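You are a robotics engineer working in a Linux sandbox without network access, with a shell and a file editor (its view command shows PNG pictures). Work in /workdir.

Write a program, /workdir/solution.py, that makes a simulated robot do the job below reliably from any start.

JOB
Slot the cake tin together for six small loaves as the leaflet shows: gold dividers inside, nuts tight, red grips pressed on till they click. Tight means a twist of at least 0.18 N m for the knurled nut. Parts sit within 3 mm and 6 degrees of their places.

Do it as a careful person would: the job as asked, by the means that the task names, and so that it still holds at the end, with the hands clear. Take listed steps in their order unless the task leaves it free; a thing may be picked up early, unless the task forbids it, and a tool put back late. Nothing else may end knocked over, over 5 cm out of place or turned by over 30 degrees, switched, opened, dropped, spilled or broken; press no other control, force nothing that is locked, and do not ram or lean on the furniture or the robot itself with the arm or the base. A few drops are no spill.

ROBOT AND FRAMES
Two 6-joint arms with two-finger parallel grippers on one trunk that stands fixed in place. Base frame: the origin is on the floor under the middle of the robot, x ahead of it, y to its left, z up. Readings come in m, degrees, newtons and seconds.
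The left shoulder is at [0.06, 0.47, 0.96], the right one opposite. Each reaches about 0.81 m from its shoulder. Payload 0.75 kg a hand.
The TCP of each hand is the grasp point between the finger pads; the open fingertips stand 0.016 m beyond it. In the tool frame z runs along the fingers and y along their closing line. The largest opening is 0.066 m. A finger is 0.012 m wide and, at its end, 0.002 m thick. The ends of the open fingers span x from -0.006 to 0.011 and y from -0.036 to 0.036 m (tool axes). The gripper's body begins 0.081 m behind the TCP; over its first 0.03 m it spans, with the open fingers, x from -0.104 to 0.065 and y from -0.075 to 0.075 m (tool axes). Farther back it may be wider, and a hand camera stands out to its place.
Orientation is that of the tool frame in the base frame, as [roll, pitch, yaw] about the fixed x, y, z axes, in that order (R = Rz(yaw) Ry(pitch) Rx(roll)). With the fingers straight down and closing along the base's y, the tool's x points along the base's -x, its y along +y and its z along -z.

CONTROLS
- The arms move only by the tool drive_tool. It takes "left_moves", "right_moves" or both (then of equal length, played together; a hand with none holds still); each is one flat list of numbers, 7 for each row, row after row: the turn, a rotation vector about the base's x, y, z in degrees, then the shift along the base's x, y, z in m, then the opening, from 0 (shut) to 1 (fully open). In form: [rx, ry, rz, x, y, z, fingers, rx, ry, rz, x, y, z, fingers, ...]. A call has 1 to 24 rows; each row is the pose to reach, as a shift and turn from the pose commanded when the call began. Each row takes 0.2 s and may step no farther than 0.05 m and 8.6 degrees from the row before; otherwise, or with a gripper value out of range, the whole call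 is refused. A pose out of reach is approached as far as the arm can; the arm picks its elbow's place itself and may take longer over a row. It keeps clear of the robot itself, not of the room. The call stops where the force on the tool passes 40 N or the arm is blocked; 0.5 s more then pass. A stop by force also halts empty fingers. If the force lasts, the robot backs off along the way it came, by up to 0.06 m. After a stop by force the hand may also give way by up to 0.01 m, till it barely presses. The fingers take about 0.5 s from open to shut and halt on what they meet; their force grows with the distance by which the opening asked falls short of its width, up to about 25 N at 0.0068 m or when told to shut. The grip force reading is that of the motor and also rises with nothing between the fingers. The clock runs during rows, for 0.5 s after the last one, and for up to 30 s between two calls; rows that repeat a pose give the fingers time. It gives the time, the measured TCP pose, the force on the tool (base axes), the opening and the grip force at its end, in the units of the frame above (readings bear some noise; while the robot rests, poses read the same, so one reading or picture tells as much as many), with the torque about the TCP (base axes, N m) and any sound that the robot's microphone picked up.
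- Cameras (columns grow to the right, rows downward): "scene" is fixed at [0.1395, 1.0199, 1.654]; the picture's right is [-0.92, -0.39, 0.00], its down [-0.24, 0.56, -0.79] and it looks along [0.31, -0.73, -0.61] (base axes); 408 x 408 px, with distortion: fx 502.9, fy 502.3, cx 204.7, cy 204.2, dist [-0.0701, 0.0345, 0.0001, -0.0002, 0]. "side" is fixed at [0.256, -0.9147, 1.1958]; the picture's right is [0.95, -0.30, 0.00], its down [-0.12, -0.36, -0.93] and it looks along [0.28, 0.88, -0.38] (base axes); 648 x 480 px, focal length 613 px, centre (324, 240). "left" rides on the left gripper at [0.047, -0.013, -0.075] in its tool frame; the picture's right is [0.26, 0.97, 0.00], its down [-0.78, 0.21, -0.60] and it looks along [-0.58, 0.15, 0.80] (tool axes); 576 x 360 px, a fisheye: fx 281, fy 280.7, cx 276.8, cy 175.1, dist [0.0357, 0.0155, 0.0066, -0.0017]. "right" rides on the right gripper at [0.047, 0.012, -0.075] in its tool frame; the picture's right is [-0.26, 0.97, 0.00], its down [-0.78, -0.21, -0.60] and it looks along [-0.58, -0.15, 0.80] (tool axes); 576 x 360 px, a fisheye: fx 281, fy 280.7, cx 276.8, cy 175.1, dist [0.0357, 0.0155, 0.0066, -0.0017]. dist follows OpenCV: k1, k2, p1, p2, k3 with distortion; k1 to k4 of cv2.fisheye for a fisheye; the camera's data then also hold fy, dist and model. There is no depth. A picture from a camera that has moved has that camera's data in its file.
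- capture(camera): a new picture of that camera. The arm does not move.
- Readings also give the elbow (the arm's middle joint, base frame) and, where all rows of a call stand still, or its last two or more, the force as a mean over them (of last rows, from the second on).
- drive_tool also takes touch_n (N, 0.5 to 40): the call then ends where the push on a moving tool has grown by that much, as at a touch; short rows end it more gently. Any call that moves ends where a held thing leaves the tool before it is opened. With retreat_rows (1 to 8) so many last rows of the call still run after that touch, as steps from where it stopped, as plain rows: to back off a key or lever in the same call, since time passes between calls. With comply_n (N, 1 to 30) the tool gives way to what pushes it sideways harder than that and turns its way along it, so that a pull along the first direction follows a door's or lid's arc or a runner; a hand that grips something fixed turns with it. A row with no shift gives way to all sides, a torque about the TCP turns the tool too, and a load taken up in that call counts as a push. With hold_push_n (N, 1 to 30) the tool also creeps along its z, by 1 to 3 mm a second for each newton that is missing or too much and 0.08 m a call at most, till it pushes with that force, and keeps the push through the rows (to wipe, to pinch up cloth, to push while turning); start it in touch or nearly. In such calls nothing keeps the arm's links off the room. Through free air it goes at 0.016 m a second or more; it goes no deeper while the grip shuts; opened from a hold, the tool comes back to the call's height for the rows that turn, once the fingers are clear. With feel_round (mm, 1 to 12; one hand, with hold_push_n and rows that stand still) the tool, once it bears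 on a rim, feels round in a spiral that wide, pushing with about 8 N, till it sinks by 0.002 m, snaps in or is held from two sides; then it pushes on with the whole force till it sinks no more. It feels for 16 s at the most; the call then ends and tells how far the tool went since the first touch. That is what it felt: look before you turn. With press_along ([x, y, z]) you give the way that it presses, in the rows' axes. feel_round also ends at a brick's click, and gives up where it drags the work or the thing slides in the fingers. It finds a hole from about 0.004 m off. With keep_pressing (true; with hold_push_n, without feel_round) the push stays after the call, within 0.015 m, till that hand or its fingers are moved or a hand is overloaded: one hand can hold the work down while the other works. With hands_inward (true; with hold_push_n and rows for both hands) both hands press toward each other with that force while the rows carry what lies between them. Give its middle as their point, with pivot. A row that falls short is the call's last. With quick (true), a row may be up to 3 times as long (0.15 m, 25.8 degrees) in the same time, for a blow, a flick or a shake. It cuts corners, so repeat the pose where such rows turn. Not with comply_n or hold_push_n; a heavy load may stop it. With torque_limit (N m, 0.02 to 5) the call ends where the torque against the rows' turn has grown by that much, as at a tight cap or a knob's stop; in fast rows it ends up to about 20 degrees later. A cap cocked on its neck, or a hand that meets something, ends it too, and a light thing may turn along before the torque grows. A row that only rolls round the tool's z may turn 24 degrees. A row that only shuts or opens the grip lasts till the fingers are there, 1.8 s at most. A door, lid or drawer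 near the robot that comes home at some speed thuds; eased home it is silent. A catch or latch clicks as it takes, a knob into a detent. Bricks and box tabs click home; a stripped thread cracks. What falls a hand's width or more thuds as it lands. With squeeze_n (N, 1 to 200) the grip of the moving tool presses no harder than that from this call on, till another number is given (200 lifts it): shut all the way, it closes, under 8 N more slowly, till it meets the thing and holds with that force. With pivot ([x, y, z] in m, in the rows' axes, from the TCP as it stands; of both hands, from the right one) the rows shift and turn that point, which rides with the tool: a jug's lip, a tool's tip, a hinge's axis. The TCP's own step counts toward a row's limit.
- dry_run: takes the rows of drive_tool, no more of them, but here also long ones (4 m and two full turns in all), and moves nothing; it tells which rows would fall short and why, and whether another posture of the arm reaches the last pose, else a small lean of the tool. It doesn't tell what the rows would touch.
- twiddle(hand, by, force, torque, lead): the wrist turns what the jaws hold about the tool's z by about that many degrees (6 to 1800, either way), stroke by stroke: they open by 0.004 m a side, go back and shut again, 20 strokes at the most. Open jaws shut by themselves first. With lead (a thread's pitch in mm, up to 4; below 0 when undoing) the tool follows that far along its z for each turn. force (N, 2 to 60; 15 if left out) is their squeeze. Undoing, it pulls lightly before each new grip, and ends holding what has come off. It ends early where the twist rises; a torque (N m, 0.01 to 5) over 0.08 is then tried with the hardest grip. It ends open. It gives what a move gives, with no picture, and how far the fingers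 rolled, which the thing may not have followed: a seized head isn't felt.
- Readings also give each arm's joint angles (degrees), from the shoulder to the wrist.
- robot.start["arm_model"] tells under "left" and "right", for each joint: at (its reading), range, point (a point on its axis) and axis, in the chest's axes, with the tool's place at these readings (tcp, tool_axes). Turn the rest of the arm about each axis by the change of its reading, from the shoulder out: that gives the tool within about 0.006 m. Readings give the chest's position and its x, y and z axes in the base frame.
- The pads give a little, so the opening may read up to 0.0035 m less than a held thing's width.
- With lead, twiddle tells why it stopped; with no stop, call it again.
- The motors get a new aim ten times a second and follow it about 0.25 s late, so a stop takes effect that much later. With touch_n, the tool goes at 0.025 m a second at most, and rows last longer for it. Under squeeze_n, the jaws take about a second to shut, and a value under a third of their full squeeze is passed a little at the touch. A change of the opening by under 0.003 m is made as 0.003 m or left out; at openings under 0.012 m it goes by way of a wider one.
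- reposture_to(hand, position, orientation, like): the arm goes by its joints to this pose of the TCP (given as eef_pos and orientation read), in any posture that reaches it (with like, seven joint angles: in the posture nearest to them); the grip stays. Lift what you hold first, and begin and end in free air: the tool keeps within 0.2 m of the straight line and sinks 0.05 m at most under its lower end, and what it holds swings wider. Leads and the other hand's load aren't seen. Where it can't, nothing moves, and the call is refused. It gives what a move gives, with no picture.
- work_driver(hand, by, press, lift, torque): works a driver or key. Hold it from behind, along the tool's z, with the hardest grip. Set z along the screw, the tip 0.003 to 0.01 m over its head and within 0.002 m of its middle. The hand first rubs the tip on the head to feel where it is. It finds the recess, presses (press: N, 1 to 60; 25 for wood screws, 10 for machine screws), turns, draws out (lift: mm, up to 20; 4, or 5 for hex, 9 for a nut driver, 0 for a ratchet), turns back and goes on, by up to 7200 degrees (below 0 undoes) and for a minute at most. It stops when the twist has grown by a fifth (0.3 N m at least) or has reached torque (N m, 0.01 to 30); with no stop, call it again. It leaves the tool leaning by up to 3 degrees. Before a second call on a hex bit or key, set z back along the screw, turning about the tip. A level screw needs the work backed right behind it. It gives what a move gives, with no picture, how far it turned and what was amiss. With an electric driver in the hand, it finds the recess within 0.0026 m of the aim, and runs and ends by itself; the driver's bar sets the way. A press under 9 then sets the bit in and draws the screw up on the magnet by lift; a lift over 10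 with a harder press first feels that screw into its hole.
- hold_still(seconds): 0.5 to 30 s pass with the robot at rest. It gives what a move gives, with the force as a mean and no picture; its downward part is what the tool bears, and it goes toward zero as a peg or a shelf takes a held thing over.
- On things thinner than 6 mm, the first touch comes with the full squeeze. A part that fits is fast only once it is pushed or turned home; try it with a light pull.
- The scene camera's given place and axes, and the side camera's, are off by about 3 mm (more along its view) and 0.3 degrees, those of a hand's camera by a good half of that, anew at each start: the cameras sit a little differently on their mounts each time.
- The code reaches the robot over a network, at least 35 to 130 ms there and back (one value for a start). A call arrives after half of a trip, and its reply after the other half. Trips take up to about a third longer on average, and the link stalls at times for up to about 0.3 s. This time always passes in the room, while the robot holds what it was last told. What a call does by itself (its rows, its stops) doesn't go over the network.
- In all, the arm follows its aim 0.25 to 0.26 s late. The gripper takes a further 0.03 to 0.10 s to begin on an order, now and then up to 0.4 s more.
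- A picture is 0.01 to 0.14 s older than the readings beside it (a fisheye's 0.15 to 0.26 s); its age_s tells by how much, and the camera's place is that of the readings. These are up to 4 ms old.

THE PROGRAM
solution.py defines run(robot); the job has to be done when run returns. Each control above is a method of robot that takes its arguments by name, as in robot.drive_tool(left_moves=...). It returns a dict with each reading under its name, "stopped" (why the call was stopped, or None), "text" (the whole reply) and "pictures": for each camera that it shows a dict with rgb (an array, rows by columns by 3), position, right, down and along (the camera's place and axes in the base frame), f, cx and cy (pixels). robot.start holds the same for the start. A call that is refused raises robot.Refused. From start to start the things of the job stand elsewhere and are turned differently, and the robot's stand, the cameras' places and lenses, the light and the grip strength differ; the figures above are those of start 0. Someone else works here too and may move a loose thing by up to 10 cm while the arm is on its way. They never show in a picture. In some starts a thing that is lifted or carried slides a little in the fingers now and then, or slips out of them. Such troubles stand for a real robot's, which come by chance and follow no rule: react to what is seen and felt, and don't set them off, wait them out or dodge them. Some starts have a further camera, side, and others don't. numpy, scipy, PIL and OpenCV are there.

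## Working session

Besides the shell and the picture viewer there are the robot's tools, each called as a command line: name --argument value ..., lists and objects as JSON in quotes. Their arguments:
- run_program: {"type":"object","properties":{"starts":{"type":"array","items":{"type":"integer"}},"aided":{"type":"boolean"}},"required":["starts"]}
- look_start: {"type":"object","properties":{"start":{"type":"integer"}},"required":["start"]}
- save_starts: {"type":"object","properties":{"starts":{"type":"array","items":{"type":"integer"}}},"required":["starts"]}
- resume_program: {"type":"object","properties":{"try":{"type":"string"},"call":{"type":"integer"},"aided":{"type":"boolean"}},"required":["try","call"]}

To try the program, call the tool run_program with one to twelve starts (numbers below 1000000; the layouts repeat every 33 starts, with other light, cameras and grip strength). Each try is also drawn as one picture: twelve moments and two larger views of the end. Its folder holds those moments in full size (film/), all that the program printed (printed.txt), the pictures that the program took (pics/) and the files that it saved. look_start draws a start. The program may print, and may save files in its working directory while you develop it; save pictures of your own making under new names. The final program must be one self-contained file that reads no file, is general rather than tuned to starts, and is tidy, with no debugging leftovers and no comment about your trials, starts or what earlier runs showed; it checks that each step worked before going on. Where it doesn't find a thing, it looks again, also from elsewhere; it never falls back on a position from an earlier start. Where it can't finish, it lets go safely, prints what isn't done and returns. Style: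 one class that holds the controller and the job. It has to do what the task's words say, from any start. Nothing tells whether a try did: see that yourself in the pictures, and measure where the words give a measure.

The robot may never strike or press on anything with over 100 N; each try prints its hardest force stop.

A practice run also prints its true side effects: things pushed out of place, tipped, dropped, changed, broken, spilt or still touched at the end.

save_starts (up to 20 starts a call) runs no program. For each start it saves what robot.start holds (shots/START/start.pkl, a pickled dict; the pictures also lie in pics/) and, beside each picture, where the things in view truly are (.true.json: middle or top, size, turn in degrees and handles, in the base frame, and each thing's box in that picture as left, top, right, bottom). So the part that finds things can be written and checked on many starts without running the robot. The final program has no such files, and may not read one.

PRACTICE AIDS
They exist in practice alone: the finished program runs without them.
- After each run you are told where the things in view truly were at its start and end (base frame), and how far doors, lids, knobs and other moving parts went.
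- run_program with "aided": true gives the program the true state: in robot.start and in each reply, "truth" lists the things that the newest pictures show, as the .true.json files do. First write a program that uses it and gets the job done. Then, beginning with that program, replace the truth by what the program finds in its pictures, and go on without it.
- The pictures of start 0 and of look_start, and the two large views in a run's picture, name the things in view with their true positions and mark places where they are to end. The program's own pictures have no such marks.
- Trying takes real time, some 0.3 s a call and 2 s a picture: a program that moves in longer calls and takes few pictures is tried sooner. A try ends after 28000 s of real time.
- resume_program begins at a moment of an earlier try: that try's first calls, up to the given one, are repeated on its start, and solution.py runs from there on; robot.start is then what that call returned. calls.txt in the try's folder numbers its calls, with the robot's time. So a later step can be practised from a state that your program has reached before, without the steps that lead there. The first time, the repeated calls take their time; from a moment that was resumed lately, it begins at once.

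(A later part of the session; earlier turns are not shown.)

```bash
cd /workdir && cat p4_a_core.py
```

```text
# ----------------------------------------------------------------- the job

CLEAR_HEIGHT, CARRY_HEIGHT = 0.89, 0.935
WALL_OPENING, CLIP_OPENING = 0.022, 0.036
STAND_LEEWAY = 0.042
# Where to try a wall next, along and across itself, each time that it meets something on its way down.
FEELING = MM * np.array([(0, 0, 0), (0, 0, 0), (0, 1.5, 0), (0, -1.5, 0), (2, 0, 0), (-2, 0, 0)])
PAD = np.array([PAD_X, 0, 11 * MM])


def planar(shift_mm, turn_deg):
    return spread((shift_mm, shift_mm, 0), (0, 0, turn_deg))


class TinFitter:
    """Keeps track of the arms and the parts by sight, and puts the tin together."""

    def __init__(self, robot):
        self.robot, self.readings, self.clicks = robot, robot.start, 0
        self.nodes, self.doubt = [], np.zeros((0, 0))
        self.left, self.right = self.arms = [self.make_arm(side) for side in ("left", "right")]
        self.cameras = [self.enrol(make_node(camera_pose(shot), name=name), spread((3, 3, 5), 0.3))
                        for name, shot in robot.start["pictures"].items() if name not in ("left", "right")]
        self.plate = self.enrol(make_node(np.eye(4), None, PLATE, "floor plate"), planar(0, 0))
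        self.small = self.make_stand("small stand", SMALL_STAND, LONG_WALL, SMALL_ROWS)
        self.large = self.make_stand("large stand", LARGE_STAND, CROSS_WALL, LARGE_ROWS)
        self.walls = self.small.walls + self.large.walls
        self.bodies, self.loose, self.fallen, self.front, self.backdrop = [], [], [], None, np.zeros((0, 3))
        self.corners = [Record(name="nut", seat=pose((i * STUD_AT[0], j * STUD_AT[1], NUT_SEAT)), part=None, done=False)
                        for i, j in ((1, 1), (-1, 1), (-1, -1), (1, -1))]
        self.sides = [Record(name="grip", seat=grip_seat(row), part=None, done=False) for row in LONG_ROWS[::2]]

    def make_arm(self, side):
        start = self.robot.start
        arm = arm_geometry(start, side)
        arm.read = pose(start[side + "_eef_pos"], rpy_axes(start[side + "_orientation"]))
        arm.joints, arm.gap = backward(arm, arm.read), start[side + "_finger_gap"]
        arm.aim, arm.slack, arm.bias = arm.joints - lag_model(arm, arm.joints)[0], np.zeros(6), np.zeros(6)
        arm.opening, arm.held = OPEN, None
        arm.hand = self.enrol(make_node(arm.read), ARM_DOUBT)
        self.assume_errors(arm, np.zeros(len(ARM_DOUBT)))
        arm.pad = self.enrol(make_node(pose(PAD), arm.hand), spread(0, 0))
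        shot = start["pictures"][side]
        arm.given = inverse(arm.read) @ camera_pose(shot)
        arm.mount = find_mount(shot, arm.gap, arm.given)
        return arm

    def make_stand(self, name, shape, wall_shape, rows):
        stand = self.enrol(make_node(np.eye(4), None, shape, name), planar(0, 0))
        stand.walls = [self.enrol(make_node(flat(0, y, BOARD_THICK), stand, wall_shape, "wall"),
                                  spread((1, 0.3, 0.2), (0.5, 0, 0.1))) for y in rows]
        for wall in stand.walls:
            wall.stand, wall.home, wall.seat, wall.done = stand, wall.local, None, False
        return stand

    def other(self, arm):
        return self.right if arm is self.left else self.left

    # ---- what is believed, and how surely

    def enrol(self, node, deviations):
        """Gives a node its rows in the joint covariance of all that is estimated."""
        node.rows, node.link = len(self.doubt) + np.arange(len(deviations)), np.eye(6)
        self.doubt = block_diag(self.doubt, np.diag(deviations ** 2))
        self.nodes.append(node)
        return node

    def loosen(self, node, deviations, anew=False):
        if anew:
            self.doubt[node.rows] = self.doubt[:, node.rows] = 0
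        self.doubt[node.rows, node.rows] += deviations ** 2

    def loosen_walls(self, deviation):
        """The walls in the tin may have slid along the pegs' rows, all together."""
        slide = np.zeros(len(self.doubt))
        for wall in self.walls:
            if wall.parent is self.plate:
                slide[wall.rows[:3]] = deviation * wall.local[0, :3]
        self.doubt += np.outer(slide, slide)

    def assume_errors(self, arm, errors, share=1.0):
        """Starts afresh on an arm's errors, with a share of the doubt that there is about any such arm."""
        self.loosen(arm.hand, ARM_DOUBT, anew=True)
        self.doubt[np.ix_(arm.hand.rows, arm.hand.rows)] = share ** 2 * arm_doubt(arm)
        arm.errors, arm.hand.local = errors, true_pose(arm, arm.joints, errors)

    def weigh(self, views, bodies, draws=2500):
        """Fits the belief to some views, without changing it yet."""
        involved = bodies + [view.node for view in views]
        nodes = [node for node in self.nodes if any(hangs_on(other, node) for other in involved)]
        links = np.zeros((len(nodes), 6, len(self.doubt)))
        for arm in self.arms:
            arm.hand.link = error_link(arm, arm.joints, arm.errors)
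        for link, node in zip(links, nodes):
            link[:, node.rows] = node.link
        links = np.vstack(links)
        sizes, ways = np.linalg.eigh(links @ self.doubt @ links.T)
        sizes, ways = np.sqrt(sizes[sizes > 1e-10]), ways[:, sizes > 1e-10]
        before = [node.local for node in nodes]
        result = fit(views, bodies, nodes, ways * sizes, without(self.bodies + self.loose, *bodies), draws)
        for node, local in zip(nodes, before):
            node.local = local
        result.gain, result.bodies, result.views = self.doubt @ links.T @ (ways / sizes), bodies, views
        return result

    def believe(self, result):
        change = result.gain @ result.state
        self.doubt -= result.gain @ (np.eye(len(result.state)) - np.linalg.inv(result.information)) @ result.gain.T
        for node in without(self.nodes, self.left.hand, self.right.hand):
            node.local = node.local @ nudge(change[node.rows])
        for arm in self.arms:
            arm.errors = arm.errors + change[arm.hand.rows]
            arm.hand.local = true_pose(arm, arm.joints, arm.errors)

    @staticmethod
    def evidence(result, node):
        """How many edge points of a node's bodies a fit could see, and which share of them it found."""
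        own = np.array([hangs_on(body, node) for body in result.bodies], bool)
        count = result.count[own].sum()
        return count, result.count[own] @ result.share[own] / (count + 1e-6)

    def place_hand(self, arm, read):
        """Takes a new reading. What the last look told beyond the arm's fixed errors fades on the way."""
        distance, angle = apart(read, arm.read)
        kept, rows = np.exp(-distance / 0.15 - angle / 0.7), arm.hand.rows[-6:]
        self.doubt[rows] *= kept
        self.doubt[:, rows] *= kept
        self.doubt[rows, rows] += (1 - kept ** 2) * DRIFT ** 2
        arm.errors[-6:] *= kept
        arm.read, arm.joints = read, backward(arm, read)
        arm.hand.local = true_pose(arm, arm.joints, arm.errors)

    def obstacles(self, *unwanted):
        """Points on all that is known to stand on the table."""
        bodies = without(self.bodies + self.loose, *unwanted, *(arm.held for arm in self.arms))
        return np.vstack([apply(world(body), body.shape.points) for body in bodies] + [self.backdrop])

    # ---- looking

    def arm_boxes(self, *arms):
        return [solid for arm in arms for solid in arm_solids(arm, arm.joints, arm.gap, arm.hand.local)]

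    def hand_view(self, arm):
        shot = self.robot.capture(camera=arm.side)["pictures"][arm.side]
        self.place_hand(arm, camera_pose(shot) @ inverse(arm.given))
        return make_view(shot, make_node(arm.mount, arm.hand), finger_mask(shot, arm.mount, arm.gap),
                         self.arm_boxes(self.other(arm)))

    def views(self, *arms, fixed=False):
        """New pictures from these hands, and from the fixed cameras if asked."""
        time.sleep(0.25)
        views = [self.hand_view(arm) for arm in arms]
        for camera in self.cameras if fixed else []:
            shot = self.robot.capture(camera=camera.name)["pictures"][camera.name]
            views.append(make_view(shot, camera, None, self.arm_boxes(*self.arms)))
        return views

    def look(self, *arms):
        """Takes pictures and corrects the belief by all that shows where it is expected."""
        views = self.views(*arms)
        self.loosen_walls(0.2 * MM)
        for node in (self.plate, self.small, self.large):
            self.loosen(node, planar(0.4, 0.1))
        whole = self.weigh(views, self.bodies)
        for node in (self.plate, self.small, self.large):
            count, share = self.evidence(whole, node)
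            if count > 25 and share < 0.52:
                doubt = self.doubt.copy()
                self.loosen(node, planar(9, 2))
                pushed = self.weigh(views, self.bodies, 6000)
                if self.evidence(pushed, node)[1] > max(0.57, share + 0.17):
                    whole = pushed
                else:
                    self.doubt = doubt
        kept = [body for body, count, share in zip(self.bodies, whole.count, whole.share) if count < 8 or share > 0.25]
        result = self.weigh(views, kept, 4000) if 0 < len(kept) < len(self.bodies) else whole
        if kept and result.total > 0.4 and result.count.sum() > 15:
            self.believe(result)
        return whole

    def calibrate(self, arm, view):
        """Searches widely for the errors of an arm that explain its picture best."""
        best, before, chance = None, (arm.errors, arm.hand.local, self.doubt.copy()), np.random.default_rng(0)
        for errors in [arm.errors, *chance.multivariate_normal(0 * ARM_DOUBT, arm_doubt(arm), 30)]:
            self.assume_errors(arm, errors, 0.45)
            result = self.weigh([view], self.bodies, 4000)
            share = result.total * result.count.sum() / (result.count.sum() + 10)
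            if best is None or share > best.share:
                best = Record(share=share, errors=errors + (result.gain @ result.state)[arm.hand.rows])
            if share > 0.66:
                break
        if best.share > 0.62 or self.front is None:
            self.assume_errors(arm, best.errors)
        else:
            arm.errors, arm.hand.local, self.doubt = before

    # ---- moving

    def note(self, reply):
        self.readings = reply
        self.clicks += any(word in str(reply.get("heard")) for word in ("snap", "click"))
        for arm in self.arms:
            self.place_hand(arm, pose(reply[arm.side + "_eef_pos"], rpy_axes(reply[arm.side + "_orientation"])))
            arm.gap = reply[arm.side + "_finger_gap"]
        return reply

    def send(self, aims, contact=False, **options):
        """Sends rows that take the arms' commanded joints through the aims, given for each side."""
        arms = [arm for arm in self.arms if arm.side in aims]
        for arm in arms:
            start, rows = forward(arm, arm.aim)[0], []
            for aim in aims[arm.side]:
                rows += self.row(arm, start, aim)
                arm.slack = np.clip(arm.slack + (aim - arm.aim) / lag_model(arm, aim)[1], -1, 1)
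                arm.aim = aim
            options[arm.side + "_moves"] = rows
        reply = self.note(self.robot.drive_tool(**options))
        if reply["stopped"]:
            self.take_weight(arms)
        elif not contact:
            for arm in arms:
                self.learn_lag(arm)
        for arm in filter(self.has_lost, self.arms):
            raise RuntimeError(f"the {arm.held.name} has slipped out of the fingers")
        return reply

    @staticmethod
    def has_lost(arm):
        return arm.held is not None and arm.gap < arm.grasp / 2

    def take_weight(self, arms):
        """Commands arms to stay where they are. After a stop they would sag, under a command that isn't known exactly."""
        for arm in arms:
            arm.slack = np.zeros(6)
            arm.aim = self.aim_for(arm, arm.joints, arm.slack)
            tool = forward(arm, arm.aim)[0]
            angles = Rotation.from_matrix(tool[:3, :3]).as_euler("xyz", degrees=True)
            try:
                self.note(self.robot.reposture_to(hand=arm.side, position=tool[:3, 3].tolist(), orientation=angles.tolist(),
                                                  like=list(self.readings[arm.side + "_joint angles"])))
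            except self.robot.Refused:
                arm.aim = arm.joints

    @staticmethod
    def row(arm, start, aim):
        tool = forward(arm, aim)[0]
        return [float(value) for value in
                (*turn_of(tool @ inverse(start)) / DEG, *(tool[:3, 3] - start[:3, 3]), arm.opening / OPEN)]

    @staticmethod
    def aim_for(arm, joints, slack):
        """The command at which an arm comes to rest at these joint angles, having come from the side of its slack."""
        sag, play = lag_model(arm, joints)
        return joints - sag + slack * play + arm.bias

    def learn_lag(self, arm):
        miss = self.aim_for(arm, arm.joints, arm.slack) - arm.aim
        arm.bias = arm.bias - miss * np.where(np.abs(miss) > 0.5 * DEG, 0.85, 0.6)

    def drive(self, paths, contact=False, **options):
        """Takes arms along paths of joint readings, leading them by their sag and play."""
        arms = [arm for arm in self.arms if arm.side in paths]
        count = max(len(path) for path in paths.values())
        aims, rows = {}, {arm.side: [] for arm in arms}
        for arm in arms:
            path, slack, aims[arm.side] = np.array([arm.joints, *paths[arm.side]]), arm.slack, [arm.aim]
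            path = np.array([np.interp(np.linspace(0, len(path) - 1, count + 1), np.arange(len(path)), joint)
                             for joint in path.T]).T
            for last, joints in zip(path, path[1:]):
                slack = np.clip(slack + (joints - last) / (0.15 * DEG), -1, 1)
                aims[arm.side].append(self.aim_for(arm, joints, slack))
        for k in range(count):
            steps = [apart(*(forward(arm, aim)[0] for aim in aims[arm.side][k:k + 2])) for arm in arms]
            parts = int(np.max(np.divide(steps, (0.046, 8 * DEG)))) + 1
            for side, path in aims.items():
                rows[side] += list(np.linspace(path[k], path[k + 1], parts + 1)[1:])
        for first in range(0, len(rows[arms[0].side]), 24):
            reply = self.send({side: path[first:first + 24] for side, path in rows.items()}, contact, **options)
            if reply["stopped"]:
                if not contact:
                    raise RuntimeError(f"a move was stopped: {reply['stopped']}")
                break
        return reply

    @staticmethod
    def route(arm, poses, step=0.038):
        """Joint readings along straight lines through the poses."""
        path = []
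        for start, goal in zip([arm.hand.local, *poses], poses):
            count = int(np.max(np.divide(apart(start, goal), (step, step * 180 * DEG)))) + 1
            path += [joints_for(arm, between(start, goal, (k + 1) / count)) for k in range(count)]
        return path

    @staticmethod
    def air_route(arm, goal, height=CLEAR_HEIGHT):
        """Joint readings of a way that rises to a clear height, swings over by the joints and comes down."""
        start, goal = arm.hand.local, within_reach(arm, goal)
        distance, angle = apart(start, pose((*goal[:2, 3], start[2, 3]), goal))
        if distance < 0.015 and angle < 10 * DEG:
            return TinFitter.route(arm, [goal])
        up, over = (within_reach(arm, shifted(end, max(0, height - end[2, 3]) * Z)) for end in (start, goal))
        first, last = joints_for(arm, up), joints_for(arm, over)
        count = int(max(distance / 0.03, np.abs(last - first).max() / (6 * DEG))) + 1
        poses = [up] if up[2, 3] > start[2, 3] else []
        for share in np.linspace(0, 1, count + 1)[1:]:
            tool = true_pose(arm, first + share * (last - first), arm.errors)
            poses.append(within_reach(arm, shifted(tool, (up[2, 3] + share * (over - up)[2, 3] - tool[2, 3]) * Z)))
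        return TinFitter.route(arm, poses + [goal] if over[2, 3] > goal[2, 3] else poses, 0.022 if arm.held else 0.042)

    def fly(self, goals, height=CLEAR_HEIGHT):
        """Takes hands through the air to their goals, given as (arm, pose). Empty ones make way first where needed."""
        paths = {arm.side: self.air_route(arm, goal, height) for arm, goal in goals}
        tools = []
        for arm in self.arms:
            path = [arm.joints, *paths.get(arm.side, [])]
            tools.append([true_pose(arm, path[round(k)], arm.errors) for k in np.linspace(0, len(path) - 1, 16)])
        if hands_gap(*tools)[1:].min() < min(0.015, hands_gap(*tools)[0]):
            self.park(*(arm for arm in self.arms if arm.opening > 0 and (len(goals) > 1 or arm.side not in paths)))
            paths = {arm.side: self.air_route(arm, goal, height) for arm, goal in goals}
        self.drive(paths)

    def carry(self, arm, goal):
        """Takes a hand with a nut or a grip to its goal, no higher over the table than it has to be."""
        points, held = self.obstacles(), apply(inverse(arm.hand.local) @ world(arm.held), arm.held.shape.points[::3])
        for height in np.arange(0.81, CARRY_HEIGHT, 0.015):
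            tools = [true_pose(arm, joints, arm.errors) for joints in self.air_route(arm, goal, height)]
            if all(min(*room(tool, arm.gap, points, TABLE + 0.02), cdist(apply(tool, held), points).min()) > 0.016
                   for tool in tools if tool[2, 3] > height - MM):
                break
        self.fly([(arm, goal)], height)

    def go(self, goals, tolerance=None, step=0.038, rounds=6):
        """Moves hands straight to their goals, given as (arm, pose), and corrects them till within the tolerance."""
        for _ in range(rounds if tolerance else 1):
            self.drive({arm.side: self.route(arm, [goal], step) for arm, goal in goals})
            goals = [(arm, goal) for arm, goal in goals if tolerance and
                     np.any(np.array(apart(arm.hand.local, goal)) > (tolerance, 7 * tolerance))]
            if not goals:
                break

    def rise(self, height, *arms, step=0.038):
        self.go([(arm, within_reach(arm, shifted(arm.hand.local, height * Z))) for arm in arms], step=step)

    def lower(self, arm, goal, stage=12 * MM):
        """Lowers a hand in short stages, so that what it meets gets a light push only. Returns the height left."""
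        while True:
            above = arm.hand.local[2, 3] - goal[2, 3]
            drop = min(stage, above + 1.5 * MM)
            self.drive({arm.side: self.route(arm, [shifted(goal, (above - drop) * Z)], 5 * MM)}, contact=True)
            left = arm.hand.local[2, 3] - goal[2, 3]
            if left < MM or above - left < 0.3 * drop:
                return left
            if above - left > drop - 3 * MM:
                self.learn_lag(arm)

    def relax(self, *arms):
        """Takes the load off hands that have been pushing."""
        for arm in arms:
            arm.slack = np.zeros(6)
        self.drive({arm.side: [arm.joints] for arm in arms}, True)

    def fingers(self, opening, *arms, squeeze=200):
        squeezes = np.broadcast_to(squeeze, len(arms))
        for arm, own in zip(arms, np.broadcast_to(opening, len(arms))):
            arm.opening = own
        for force in np.unique(squeezes):
            self.send({arm.side: [arm.aim] * 2 for arm, own in zip(arms, squeezes) if own == force}, True,
                      squeeze_n=float(force))

    def close_on(self, goals, width, squeeze=200):
        """Brings open hands down to their goals and shuts them. True if each has met a thing of that width."""
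        arms = [arm for arm, _ in goals]
        self.go([(arm, within_reach(arm, shifted(goal, 0.024 * Z))) for arm, goal in goals], 1.5 * MM)
        if any(self.lower(arm, goal) > 3.5 * MM for arm, goal in goals):
            return False
        self.go(goals, 1.2 * MM, rounds=2)
        self.fingers(0, *arms, squeeze=squeeze)
        return all(max(0.4 * size, size - 4.5 * MM) < arm.gap < size + 2.5 * MM
                   for arm, size in zip(arms, np.broadcast_to(width, len(arms))))

    def let_go(self, opening, *arms, height=0.045):
        """Opens hands where they are and lifts them clear."""
        for arm in arms:
            arm.held = None
        self.fingers(opening, *arms)
        self.rise(height, *arms, step=0.02)

    def hold(self, arm, part, frame):
        """Notes that a hand holds a part, which has this pose in the tool's frame."""
        arm.held, arm.grasp, arm.pad.local = part, arm.gap, pose(PAD)
        part.parent, part.local = arm.pad, inverse(arm.pad.local) @ frame
        self.loosen(arm.pad, spread((1, 0.25, 1), (0.3, 1, 0.3)), anew=True)

    def park_pose(self, arm):
        return pose(arm.shoulder + (0.24, 0, 0.08), hand_axes(0))

    def park(self, *arms):
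        paths = {arm.side: self.air_route(arm, self.park_pose(arm), 0.95) for arm in arms
                 if apart(arm.hand.local, self.park_pose(arm))[0] > 0.03}
        if paths:
            self.drive(paths)

    def viewpoint(self, arm, target, distance, heading=None, steep=70, avoid=None):
        """An easy pose from which a hand's camera sees the target, clear of the other hand's poses in `avoid`."""
        heading = bearing(arm, target) if heading is None else heading
        choices = []
        for swing, down, farther in product(range(-45, 46, 15), range(30, 76, 10), (1, 1.25, 1.5)):
            axes = hand_axes(heading + swing * DEG, (70 - down) * DEG)
            eye = target - distance * farther * hand_axes(heading + swing * DEG, (90 - down) * DEG)[:, 2]
            tool = pose(eye - axes @ arm.mount[:3, 3], axes)
            if tool[2, 3] > CLEAR_HEIGHT:
                choices.append((max(effort(arm, tool), 0.6) ** 2 + abs(swing) / 60 + abs(down - steep) / 40 + farther, tool))
        points = self.obstacles()
        for _, tool in sorted(choices, key=lambda choice: choice[0]):
            tool = within_reach(arm, tool)
            if min(room(tool, OPEN, points, TABLE)) > 0.03 and (avoid is None or hands_gap(tool, avoid).min() > 0.025):
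                return tool
        raise RuntimeError("no place to look from")
```

```bash
cd /workdir && cat p2_vis.py p3_parts.py
```

```text
# ----------------------------------------------------------------- cameras

def camera_pose(shot):
    u, _, v = np.linalg.svd(np.column_stack([shot["right"], shot["down"], shot["along"]]))
    return pose(shot["position"], u @ v)


def project(shot, points):
    """Pixels of points given in the camera's frame; those out of its cone land far outside."""
    x, y, z = np.moveaxis(points, -1, 0)
    k = shot.get("dist", np.zeros(5))
    radius = np.hypot(x, y) + 1e-12
    angle = np.arctan2(radius, z)
    if shot.get("model") == "fisheye":
        a2 = angle ** 2
        scale = angle * (1 + a2 * (k[0] + a2 * (k[1] + a2 * (k[2] + a2 * k[3])))) / radius
        u, v, wide = x * scale, y * scale, angle > 1.1
    else:
        x, y = x / np.maximum(z, 1e-3), y / np.maximum(z, 1e-3)
        r2 = x * x + y * y
        scale = 1 + r2 * (k[0] + r2 * (k[1] + r2 * k[4]))
        u = x * scale + 2 * k[2] * x * y + k[3] * (r2 + 2 * x * x)
        v = y * scale + k[2] * (r2 + 2 * y * y) + 2 * k[3] * x * y
        wide = angle > 0.95
    pixels = np.stack([shot["f"] * u + shot["cx"], shot.get("fy", shot["f"]) * v + shot["cy"]], -1)
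    return np.where(wide[..., None], -1e3, pixels - PIXEL_CENTRE)


def rays(shot, pixels):
    """Unit directions, in the camera's frame, through the given pixels."""
    pixels = np.asarray(pixels, float).reshape(-1, 1, 2) + PIXEL_CENTRE
    matrix = np.array([[shot["f"], 0, shot["cx"]], [0, shot.get("fy", shot["f"]), shot["cy"]], [0, 0, 1]])
    undo = cv2.fisheye.undistortPoints if shot.get("model") == "fisheye" else cv2.undistortPoints
    plain = undo(pixels, matrix, np.asarray(shot.get("dist", np.zeros(5)), float)).reshape(-1, 2)
    return unit(np.c_[plain, np.ones(len(plain))])


PIXEL_CENTRE = 0.5


def pick_up(image, pixels, outside=0):
    """Interpolated values of an image at an array (rows, columns, 2) of pixels."""
    pixels = pixels.astype(np.float32)
    return cv2.remap(image, pixels[..., 0], pixels[..., 1], cv2.INTER_LINEAR,
                     borderMode=cv2.BORDER_CONSTANT, borderValue=(outside,) * 4)


def in_picture(shot, pixels, border=3):
    rows, columns = shot["rgb"].shape[:2]
    return np.all((pixels > border) & (pixels < (columns - 1 - border, rows - 1 - border)), -1)


def make_view(shot, node, blocked=None, solids=()):
    """A picture made ready for fitting. `node` is its camera; the mask `blocked` and the solids hide the scene."""
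    rgb = shot["rgb"].astype(np.float32)
    fisheye = shot.get("model") == "fisheye"
    smooth = cv2.GaussianBlur(rgb, (0, 0), 1.0 if fisheye else 0.7)
    level = cv2.GaussianBlur(rgb.mean(2), (0, 0), 5)[..., None] + 25
    mix = np.array([[0.58, 0.58, 0.58], [1.4, 0, -1.4], [-1.0, 2.0, -1.0]], np.float32)
    colours = smooth @ mix.T
    slopes = [cv2.Sobel(colours, cv2.CV_32F, dx, 1 - dx, ksize=3, scale=1 / 8) for dx in (1, 0)]
    if blocked is None:
        blocked = np.zeros(rgb.shape[:2], np.uint8)
    return Record(shot=shot, node=node, smooth=smooth, slopes=slopes, level=level[..., 0],
                  free=(blocked == 0).astype(np.float32), blur=1.6 if fisheye else 1.0, solids=list(solids), red=None)


# ------------------------------------------------------- shapes and frames

def make_node(frame, parent=None, shape=None, name=""):
    return Record(local=frame.copy(), parent=parent, shape=shape, name=name)


def hang(node, parent):
    """Gives a node another parent, leaving it where it is."""
    frame, node.parent = world(node), parent
    node.local = frame if parent is None else inverse(world(parent)) @ frame


def without(nodes, *unwanted):
    return [node for node in nodes if not any(node is other for other in unwanted)]


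def solids_of(bodies):
    return [(world(body), body.shape.boxes) for body in bodies]


def world(node):
    return node.local if node.parent is None else world(node.parent) @ node.local


def hangs_on(node, other):
    return node is not None and (node is other or hangs_on(node.parent, other))


def make_shape(lines, boxes=(), rods=()):
    """Lines are rows of: point, tangent, half thickness, outward normal, trust, warmth, half strip.

    A line is the rim of a sheet: its near edge always shows, its far edge when the rim faces the camera.
    A line with a strip is a slot, of which both sides show.
    Warmth tells whether the outside is more wood-coloured (1) or less (-1) than the inside.
    Rods are upright cylinders (x, y, bottom, top, radius, trust); boxes (low, high) only hide.
    """
    lines, boxes = np.vstack(lines), np.array(boxes, float).reshape(-1, 2, 3)
    points = [lines[:, :3]] + [box_corners(*box) for box in boxes]
    points += [apply(pose((x, y, top)), np.c_[circle(radius, 6), np.zeros(6)]) for x, y, _, top, radius, _ in rods]
    return Record(lines=lines, boxes=boxes, rods=list(rods), points=np.vstack(points))


def line(a, b, half, normal=(0, 0, 0), trust=1.0, warmth=0, strip=(0, 0, 0), spacing=4 * MM):
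    a, b = np.array(a, float), np.array(b, float)
    count = max(1, int(round(length(b - a) / spacing)))
    points = a + np.outer((np.arange(count) + 0.5) / count, b - a)
    return np.c_[points, np.tile(np.r_[unit(b - a), half, normal, trust, warmth, strip], (count, 1))]


def ring(centre, radius, half, count, trust=1.0):
    angles = np.arange(count) * 2 * np.pi / count
    out = np.c_[np.cos(angles), np.sin(angles), np.zeros(count)]
    return np.c_[centre + radius * out, np.cross(Z, out), np.tile(half * Z, (count, 1)), out,
                 np.tile([trust, 0, 0, 0, 0], (count, 1))]


def sheet_rim(low, high, thin, sides=None, **options):
    """The four rims of a box that is thin along one axis."""
    low, high = np.array(low, float), np.array(high, float)
    middle, half = (low + high) / 2, np.diag(high - low) / 2
    across = [axis for axis in range(3) if axis != thin]
    lines = []
    for out, along in (across, across[::-1]):
        for sign in (-1, 1):
            if sides is None or (out, sign) in sides:
                centre = middle + sign * half[out]
                reach = half[along] - unit(half[along]) * MM
                lines.append(line(centre - reach, centre + reach, half[thin], sign * unit(half[out]), **options))
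    return lines


def box_edges(low, high, **options):
    """The twelve edges of a box, each as a rim of no thickness."""
    low, high = np.array(low, float), np.array(high, float)
    lines = []
    for along in range(3):
        a, b = [axis for axis in range(3) if axis != along]
        for at_a in (low[a], high[a]):
            for at_b in (low[b], high[b]):
                start, end = low.copy(), high.copy()
                start[[a, b]] = end[[a, b]] = at_a, at_b
                lines.append(line(start, end, np.zeros(3), **options))
    return lines


def hidden(eye, points, solids, slack=1.2 * MM):
    """Which points are hidden from the eye by the boxes of the solids, given as (pose, boxes)."""
    result = np.zeros(len(points), bool)
    reach = 1 - slack / length(points - eye)[:, None]
    for frame, boxes in solids:
        if len(boxes) and len(points):
            start = (eye - frame[:3, 3]) @ frame[:3, :3]
            way = (points - eye) @ frame[:3, :3]
            times = (boxes - start) / np.where(np.abs(way) < 1e-9, 1e-9, way)[:, None, None]
            enter, leave = times.min(2).max(2), times.max(2).min(2)
            result |= ((enter < leave) & (enter < reach) & (leave > 0)).any(1)
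    return result


def outline(shape, eye):
    """The edges of a shape as seen from the eye: pairs of points, tangents, outward ways, trust, warmth."""
    lines = shape.lines
    point, tangent, half, normal, strip = (lines[:, i:i + 3] for i in (0, 3, 6, 9, 14))
    sight = eye - point
    near = half * np.sign(np.sum(half * sight, 1))[:, None]
    both = np.sum(normal * sight, 1) > 0
    first, second = point + near + strip, point + np.where(both[:, None], -near, near) - strip
    parts = [np.c_[first, second, tangent, normal, lines[:, 12:14]]]
    for x, y, bottom, top, radius, trust in shape.rods:
        side = radius * unit(np.cross(Z, eye - (x, y, 0)))
        axis = line((x, y, bottom), (x, y, top), np.zeros(3), trust=trust)
        parts.append(np.c_[axis[:, :3] + side, axis[:, :3] - side, axis[:, 3:6], axis[:, 9:14]])
    return np.vstack(parts)


# ------------------------------------------------------------ edge fitting

def edge_samples(view, bodies, solids):
    """The visible edge points of the bodies in a view."""
    camera = world(view.node)
    rows = []
    for index, body in enumerate(bodies):
        frame = world(body)
        edges = outline(body.shape, apply(inverse(frame), camera[:3, 3]))
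        rows.append(np.c_[apply(frame, edges[:, :3]), apply(frame, edges[:, 3:6]), edges[:, 6:9] @ frame[:3, :3].T,
                          edges[:, 9:12] @ frame[:3, :3].T, edges[:, 12:], np.full(len(edges), index)])
    rows = np.vstack(rows)
    back = inverse(camera)

    def pixels(points):
        return project(view.shot, apply(back, points))

    # Edges that lie well apart in the picture are measured one by one.
    apart = length(pixels(rows[:, :3]) - pixels(rows[:, 3:6])) > 5 * view.blur
    far = rows[apart]
    far[:, :3] = far[:, 3:6]
    rows[apart, 3:6] = rows[apart, :3]
    rows = np.vstack([rows, far])
    rows = rows[in_picture(view.shot, pixels(rows[:, :3])) & in_picture(view.shot, pixels(rows[:, 3:6]))]
    first, second = hidden(camera[:3, 3], np.vstack([rows[:, :3], rows[:, 3:6]]), solids + view.solids).reshape(2, -1)
    rows[second, 3:6] = rows[second, :3]
    rows[first, :3] = rows[first, 3:6]
    rows = rows[~(first & second)]
    point = (rows[:, :3] + rows[:, 3:6]) / 2
    at = pixels(point)
    slope = np.stack([pixels(point + 1e-5 * axis) - at for axis in np.eye(3)], -1) / 1e-5
    run = np.einsum("nij,nj->ni", slope, rows[:, 6:9])
    normal = unit(run)[:, ::-1] * (1, -1)
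    pull = np.einsum("ni,nij->nj", normal, slope)
    # Points that crowd together in the picture tell no more than one of them.
    trust = rows[:, 12] * np.minimum(1, length(run) * 4 * MM / (3 * view.blur))
    return Record(point=point, at=at, normal=normal, pull=pull, trust=trust, body=rows[:, 14].astype(int),
                  width=np.abs(np.sum(pull * (rows[:, :3] - rows[:, 3:6]), 1)),
                  warmth=rows[:, 13] * np.sign(np.sum(pull * rows[:, 9:12], 1)))


def edge_profiles(view, samples, shifts):
    """How much the picture looks like each sample's edge at each shift along its normal (0 to 1), and how sharply."""
    normal, width = samples.normal[:, None], samples.width[:, None]
    along = normal[..., ::-1] * (1, -1)
    centre = samples.at[:, None] + normal * shifts[:, None]
    across, beside = [], []
    for side in (-0.5, 0.5):
        spots = centre + side * width[..., None] * normal
        dx, dy = (sum(pick_up(slope, spots + k * view.blur * along) for k in (-1, 0, 1)) / 3 for slope in view.slopes)
        across.append(dx * normal[..., :1] + dy * normal[..., 1:])
        beside.append(dx * along[..., :1] + dy * along[..., 1:])
    overlap = np.exp(-(width / (2 * view.blur)) ** 2)

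    def energy(pair):
        return (np.sum((pair[0] + pair[1]) ** 2, -1) / (2 + 2 * overlap)
                + np.sum((pair[0] - pair[1]) ** 2, -1) / (2.15 - 2 * overlap))

    sharp = energy(across)
    faint = (0.035 / view.blur * pick_up(view.level, centre, 255)) ** 2
    score = sharp / (sharp + faint + 6 * energy(beside))
    warmer = samples.warmth[:, None] * (across[0] + across[1])[..., 1]
    score *= np.where(warmer < 0, 0.3, 1)
    return score, sharp, pick_up(view.free, centre) > 0.99


def measure(views, bodies, solids, free, scale, reach):
    """Edge profiles of all views, with the way in which each moves with the free nodes."""
    shifts = np.arange(-reach, reach + 0.1, 0.5 if reach < 12 else 1.0)
    parts = []
    for index, view in enumerate(views):
        samples = edge_samples(view, bodies, solids)
        if not len(samples.at):
            continue
        blocks = []
        for node in free:
            frame = world(node)
            sign = np.array([hangs_on(body, node) for body in bodies], float) - hangs_on(view.node, node)
            pull = samples.pull @ frame[:3, :3] * sign[samples.body][:, None]
            blocks += [pull, np.cross(apply(inverse(frame), samples.point), pull)]
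        parts.append((np.hstack(blocks) @ scale, *edge_profiles(view, samples, shifts), samples.trust, samples.body,
                      np.full(len(samples.at), index), samples.at, samples.normal))
    if not parts:
        return None
    moves, score, sharp, free_spot, trust, body, view, at, normal = map(np.concatenate, zip(*parts))
    left, middle, right = sharp[:, :-2], sharp[:, 1:-1], sharp[:, 2:]
    peak = np.pad((middle >= left) & (middle > right), ((0, 0), (1, 1))) & free_spot
    fine = np.pad(0.5 * (left - right) / np.minimum(left - 2 * middle + right, -1e-9), ((0, 0), (1, 1)))
    # A peak counts for less beside a much stronger one.
    rival = maximum_filter1d(sharp, 2 * int(2.5 / (shifts[1] - shifts[0])) + 1, axis=1)
    strength = np.where(peak, score * np.sqrt(sharp / (rival + 1e-9)), 0)
    best = np.argsort(-strength, 1)[:, :4 + int(reach) // 3]
    where = np.take_along_axis(shifts + np.clip(fine, -1, 1) * (shifts[1] - shifts[0]), best, 1)
    return Record(moves=moves, shifts=shifts, strength=strength, open=free_spot, trust=trust, body=body, view=view,
                  at=at, normal=normal, where=where, how=np.take_along_axis(strength, best, 1))


def match(seen, step, tolerance):
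    """For each sample the best edge near where the step puts it: its offset from there and its quality."""
    offset = seen.where - (seen.moves @ step)[:, None]
    quality = seen.how * np.exp(-0.5 * (offset / tolerance) ** 2)
    best = quality.argmax(1)[:, None]
    return np.take_along_axis(offset, best, 1)[:, 0], np.take_along_axis(quality, best, 1)[:, 0]


def settle(seen, state, step, tolerances):
    """Robust least squares on the measured profiles. Returns the step, its merit and its information."""
    for tolerance in tolerances:
        offset, quality = match(seen, step, tolerance)
        weighted = seen.moves.T * (seen.trust * quality / max(tolerance, EDGE_NOISE) ** 2)
        information = weighted @ seen.moves + np.eye(len(state))
        step = step + np.linalg.solve(information, weighted @ offset - state - step)
    merit = seen.trust @ match(seen, step, 1.0)[1] - 0.8 * np.sum((state + step) ** 2)
    return step, merit, information


def search(seen, state, count):
    """Promising steps among many drawn from the prior, along the ways that show in the pictures."""
    sizes, ways = np.linalg.eigh(seen.moves.T @ seen.moves / len(seen.moves))
    ways = ways[:, sizes >= min(0.2, sizes[-1])].T
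    draws = np.random.default_rng(0).standard_normal((count, len(ways))) * np.linspace(0.3, 1.4, count)[:, None]
    draws = draws @ ways - state
    size = seen.shifts[1] - seen.shifts[0]
    span = max(3, len(seen.shifts) // 12) | 1
    table = uniform_filter1d(maximum_filter1d(seen.strength, span, axis=1), span, axis=1)
    table = np.where(seen.open, table - table.mean(1, keepdims=True), 0) * seen.trust[:, None]
    table = np.pad(table, ((0, 0), (1, 1))).astype(np.float32)
    rows = np.arange(0, len(table), 1 + len(table) // 500)
    moved = (draws @ seen.moves[rows].T).astype(np.float32)
    index = np.clip((moved - seen.shifts[0]) / size + 1.5, 0, table.shape[1] - 1).astype(np.int32)
    merit = table[rows, index].sum(1) - 0.3 * np.sum((draws + state) ** 2, 1)
    found = []
    while len(found) < 10 and merit.max() > -np.inf:
        best = merit.argmax()
        found.append(draws[best])
        merit[np.sqrt(np.mean((moved - moved[best]) ** 2, 1)) < span * size * 0.5] = -np.inf
    return found, span * size


EDGE_NOISE = 1.0


def fit(views, bodies, nodes, scale, others=(), draws=2500, rounds=2):
    """Moves the nodes till the bodies' edges lie on those in the pictures; `others` only hide.

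    `scale` holds the nodes' standard deviations in their own frames, or a square root of their covariance.
    Returns the share of edges found for each body, the move in units of `scale` and its information.
    """
    if np.ndim(scale) == 1:
        scale = np.diag(scale)[:, scale > 0]
    starts = [node.local.copy() for node in nodes]

    def look(state, reach):
        for node, start, step in zip(nodes, starts, (scale @ state).reshape(-1, 6)):
            node.local = start @ nudge(step)
        return measure(views, bodies, solids_of([*bodies, *others]), nodes, scale, reach)

    state = np.zeros(scale.shape[1])
    seen = look(state, 5)
    if seen is not None and draws:
        reach = np.clip(3 * np.percentile(length(seen.moves), 75), 5, 45) // 1
        seen = look(state, reach) if reach > 5 else seen
        steps, width = search(seen, state, draws)
        tried = [settle(seen, state, step, np.geomspace(max(width, 2.0), 1.0, 6)) for step in [0 * state] + steps]
        tried.sort(key=lambda result: -result[1])
        rivals = [tried[0][0]]
        for step, merit, _ in tried[1:]:
            fresh = all(np.sqrt(np.mean((seen.moves @ (step - other)) ** 2)) > 1 for other in rivals)
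            if fresh and merit > 0.75 * tried[0][1] and len(rivals) < 3:
                rivals.append(step)
    else:
        rivals = [state]
    results = []
    for state in rivals:
        for tolerances in [(2.5, 2, 1.5, 1.2, 1)] * (rounds - 1) + [(1.2, 1, 0.8, 0.8)]:
            seen = look(state, 5)
            if seen is None:
                break
            step, merit, information = settle(seen, state, 0 * state, tolerances)
            state = state + step
        else:
            results.append((merit, state, step, information, seen))
    if not results:
        look(0 * state, 1)
        return Record(merit=0.0, count=np.zeros(len(bodies)), share=np.zeros(len(bodies)), total=0.0, strain=0.0,
                      by_view=np.zeros(len(views)), state=0 * state, information=np.eye(len(state)), seen=None)
    merit, state, step, information, seen = max(results, key=lambda result: result[0])
    for node, start, change in zip(nodes, starts, (scale @ state).reshape(-1, 6)):
        node.local = start @ nudge(change)
    offset, quality = match(seen, step, 1.0)
    expected = seen.trust * seen.open[:, len(seen.shifts) // 2]
    count = np.bincount(seen.body, expected, len(bodies))
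    found = np.bincount(seen.body, expected * quality, len(bodies))
    seen.offset, seen.quality = offset, quality
    by_view = np.bincount(seen.view, expected * quality, len(views)) / (np.bincount(seen.view, expected, len(views)) + 1e-6)
    return Record(merit=merit, count=count, share=found / (count + 1e-6), total=found.sum() / (count.sum() + 1e-6),
                  by_view=by_view, strain=length(state), state=state, information=information, seen=seen)


# --------------------------------------------------------------- the parts

TABLE = 0.74
PLATE_HALF, PLATE_THICK, WALL_FOOT = 0.12, 2.5 * MM, 3.8 * MM
STUD_AT, STUD_TOP, STUD_RADIUS = (0.099, 0.099), 0.084, 3 * MM
PEG_AT, PEG_HIGH = 0.108, 18 * MM
WALL_HALF, WALL_HIGH = 0.114, 0.07
LONG_ROWS, CROSS_ROWS = (-0.09, 0.0, 0.09), (-0.09, -0.03, 0.03, 0.09)
SLOT_HALF, SLOT_DEEP, SLOT_MOUTH = 1.5 * MM, 0.035, 3 * MM
BOARD_THICK, CLIP_LONG = 8 * MM, 16 * MM
NUT_SEAT = 0.0813
SWEEP = 0.177  # room that the plate needs to turn


def wall_shape(slots, upward):
    """A wall along x, standing on its origin."""
    half, gap = MM * Y, SLOT_HALF + SLOT_MOUTH
    cut, whole, out = (WALL_HIGH, 0, Z) if upward else (0, WALL_HIGH, -Z)
    root = cut - out[2] * SLOT_DEEP
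    lines = [line((-WALL_HALF + MM, 0, whole), (WALL_HALF - MM, 0, whole), half, -out, 0.5 if upward else 1)]
    lines += [line((end * WALL_HALF, 0, MM), (end * WALL_HALF, 0, WALL_HIGH - MM), half, end * X) for end in (-1, 1)]
    for slot in slots:
        lines.append(line((slot, 0, root + out[2] * MM), (slot, 0, cut - out[2] * 4 * MM), half, strip=SLOT_HALF * X))
    boxes = [((-WALL_HALF, -MM, min(root, whole)), (WALL_HALF, MM, max(root, whole)))]
    ends = [-WALL_HALF - SLOT_HALF, *slots, WALL_HALF + SLOT_HALF]
    for a, b in zip(ends, ends[1:]):
        lines.append(line((a + gap, 0, cut), (b - gap, 0, cut), half, out, 1 if upward else 0.5))
        boxes.append(((a + SLOT_HALF, -MM, min(root, cut)), (b - SLOT_HALF, MM, max(root, cut))))
    return make_shape(lines, boxes)


def wall_seat(row, crossing):
    """The place of a wall on the plate."""
    return flat(row, 0, WALL_FOOT, 90 * DEG) if crossing else flat(0, row, WALL_FOOT)


def plate_shape():
    """The floor plate, on the table under its origin; the side walls run along x."""
    slab = (-PLATE_HALF, -PLATE_HALF, 0), (PLATE_HALF, PLATE_HALF, PLATE_THICK)
    lines, boxes = sheet_rim(*slab, 2, warmth=1), [slab]
    for x in (-PEG_AT, PEG_AT):
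        for y in LONG_ROWS:
            for side in (-3.5 * MM, 3.5 * MM):
                peg = (x - 4 * MM, y + side - 2 * MM, PLATE_THICK), (x + 4 * MM, y + side + 2 * MM, PEG_HIGH)
                boxes.append(peg)
    rods = [(i * STUD_AT[0], j * STUD_AT[1], 4 * MM, STUD_TOP - MM, STUD_RADIUS, 1.0) for i in (-1, 1) for j in (-1, 1)]
    return make_shape(lines, boxes, rods)


def stand_shape(half, rows, clip_at):
    """A stand, on the table under its origin, with clips for walls that run along x."""
    board = (-half[0], -half[1], 0), (half[0], half[1], BOARD_THICK)
    lines, boxes = sheet_rim(*board, 2, trust=0.7), [board]
    for y in rows:
        for x in (-clip_at, clip_at):
            boxes.append(((x - CLIP_LONG / 2, y - 5 * MM, BOARD_THICK), (x + CLIP_LONG / 2, y + 5 * MM, 0.028)))
    return make_shape(lines, boxes)


LONG_WALL, CROSS_WALL = wall_shape(CROSS_ROWS, True), wall_shape(LONG_ROWS, False)
PLATE = plate_shape()
SMALL_ROWS, LARGE_ROWS = (0.02, 0.075, 0.13), (-0.09, -0.03, 0.03, 0.09)
SMALL_STAND, LARGE_STAND = stand_shape((0.135, 0.16), SMALL_ROWS, 0.06), stand_shape((0.16, 0.135), LARGE_ROWS, 0.05)


def off_board(frame, shape, place):
    """How far a place lies outside the outline of a stand's board or the plate, and the way out in its axes."""
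    local = apply(inverse(frame), place)[:2]
    beyond = np.abs(local) - shape.boxes[0, 1, :2]
    return length(beyond) if beyond.min() > 0 else beyond.max(), np.sign(local) * (beyond == beyond.max())


def seen_colours(views, points, solids):
    """The logarithms of the colours that each view shows at some points; not a number where it can't see them."""
    colours = []
    for view in views:
        camera = world(view.node)
        pixels = project(view.shot, apply(inverse(camera), points))
        seen = (in_picture(view.shot, pixels) & (pick_up(view.free, pixels[None])[0] > 0.99)
                & ~hidden(camera[:3, 3], points, solids + view.solids))
        colours.append(np.where(seen[:, None], np.log(pick_up(view.smooth, pixels[None])[0] + 10), np.nan))
    return np.array(colours)


def peg_darkness(views, frame, solids):
    """How much darker than the plate beside them the two middle pairs of pegs look, if the plate lies so."""
    found = []
    for x in (-PEG_AT, PEG_AT):
        pegs = [(x, y * MM, z * MM) for y in (-3.5, 3.5) for z in (4, 8, 12)]
        beside = [(x - np.sign(x) * 4 * MM, y * MM, PLATE_THICK) for y in (-45, -35, -25, 25, 35, 45)]
        for light in seen_colours(views, apply(frame, pegs + beside), solids).mean(2):
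            if not np.isnan(light).any():
                found.append(np.median(light[6:]) - np.sort(light[:6])[:2].mean())
    return found


def goldness(views, walls, solids):
    """For each wall, how much yellower than the others it looks."""
    face = np.array([(x * MM, 0, z * MM) for x in (-102, -75, -45, -15, 15, 45, 75, 102) for z in (45, 53, 61)])
    total = np.zeros(len(walls))
    for view in views:
        sights = np.array([unit(apply(inverse(world(wall)), world(view.node)[:3, 3]))[1] for wall in walls])
        points = np.vstack([apply(world(wall), face + np.sign(side) * MM * Y) for wall, side in zip(walls, sights)])
        colours = seen_colours([view], points, solids)[0]
        yellow = np.ma.masked_invalid(colours[:, 0] - colours[:, 2]).reshape(len(walls), -1)
        plain = (yellow.count(1) > 5) & (np.abs(sights) > 0.15)
        if plain.sum() > 1:
            yellow = np.ma.median(yellow[plain], 1)
            total[plain] += yellow - yellow.mean()
    return total
```

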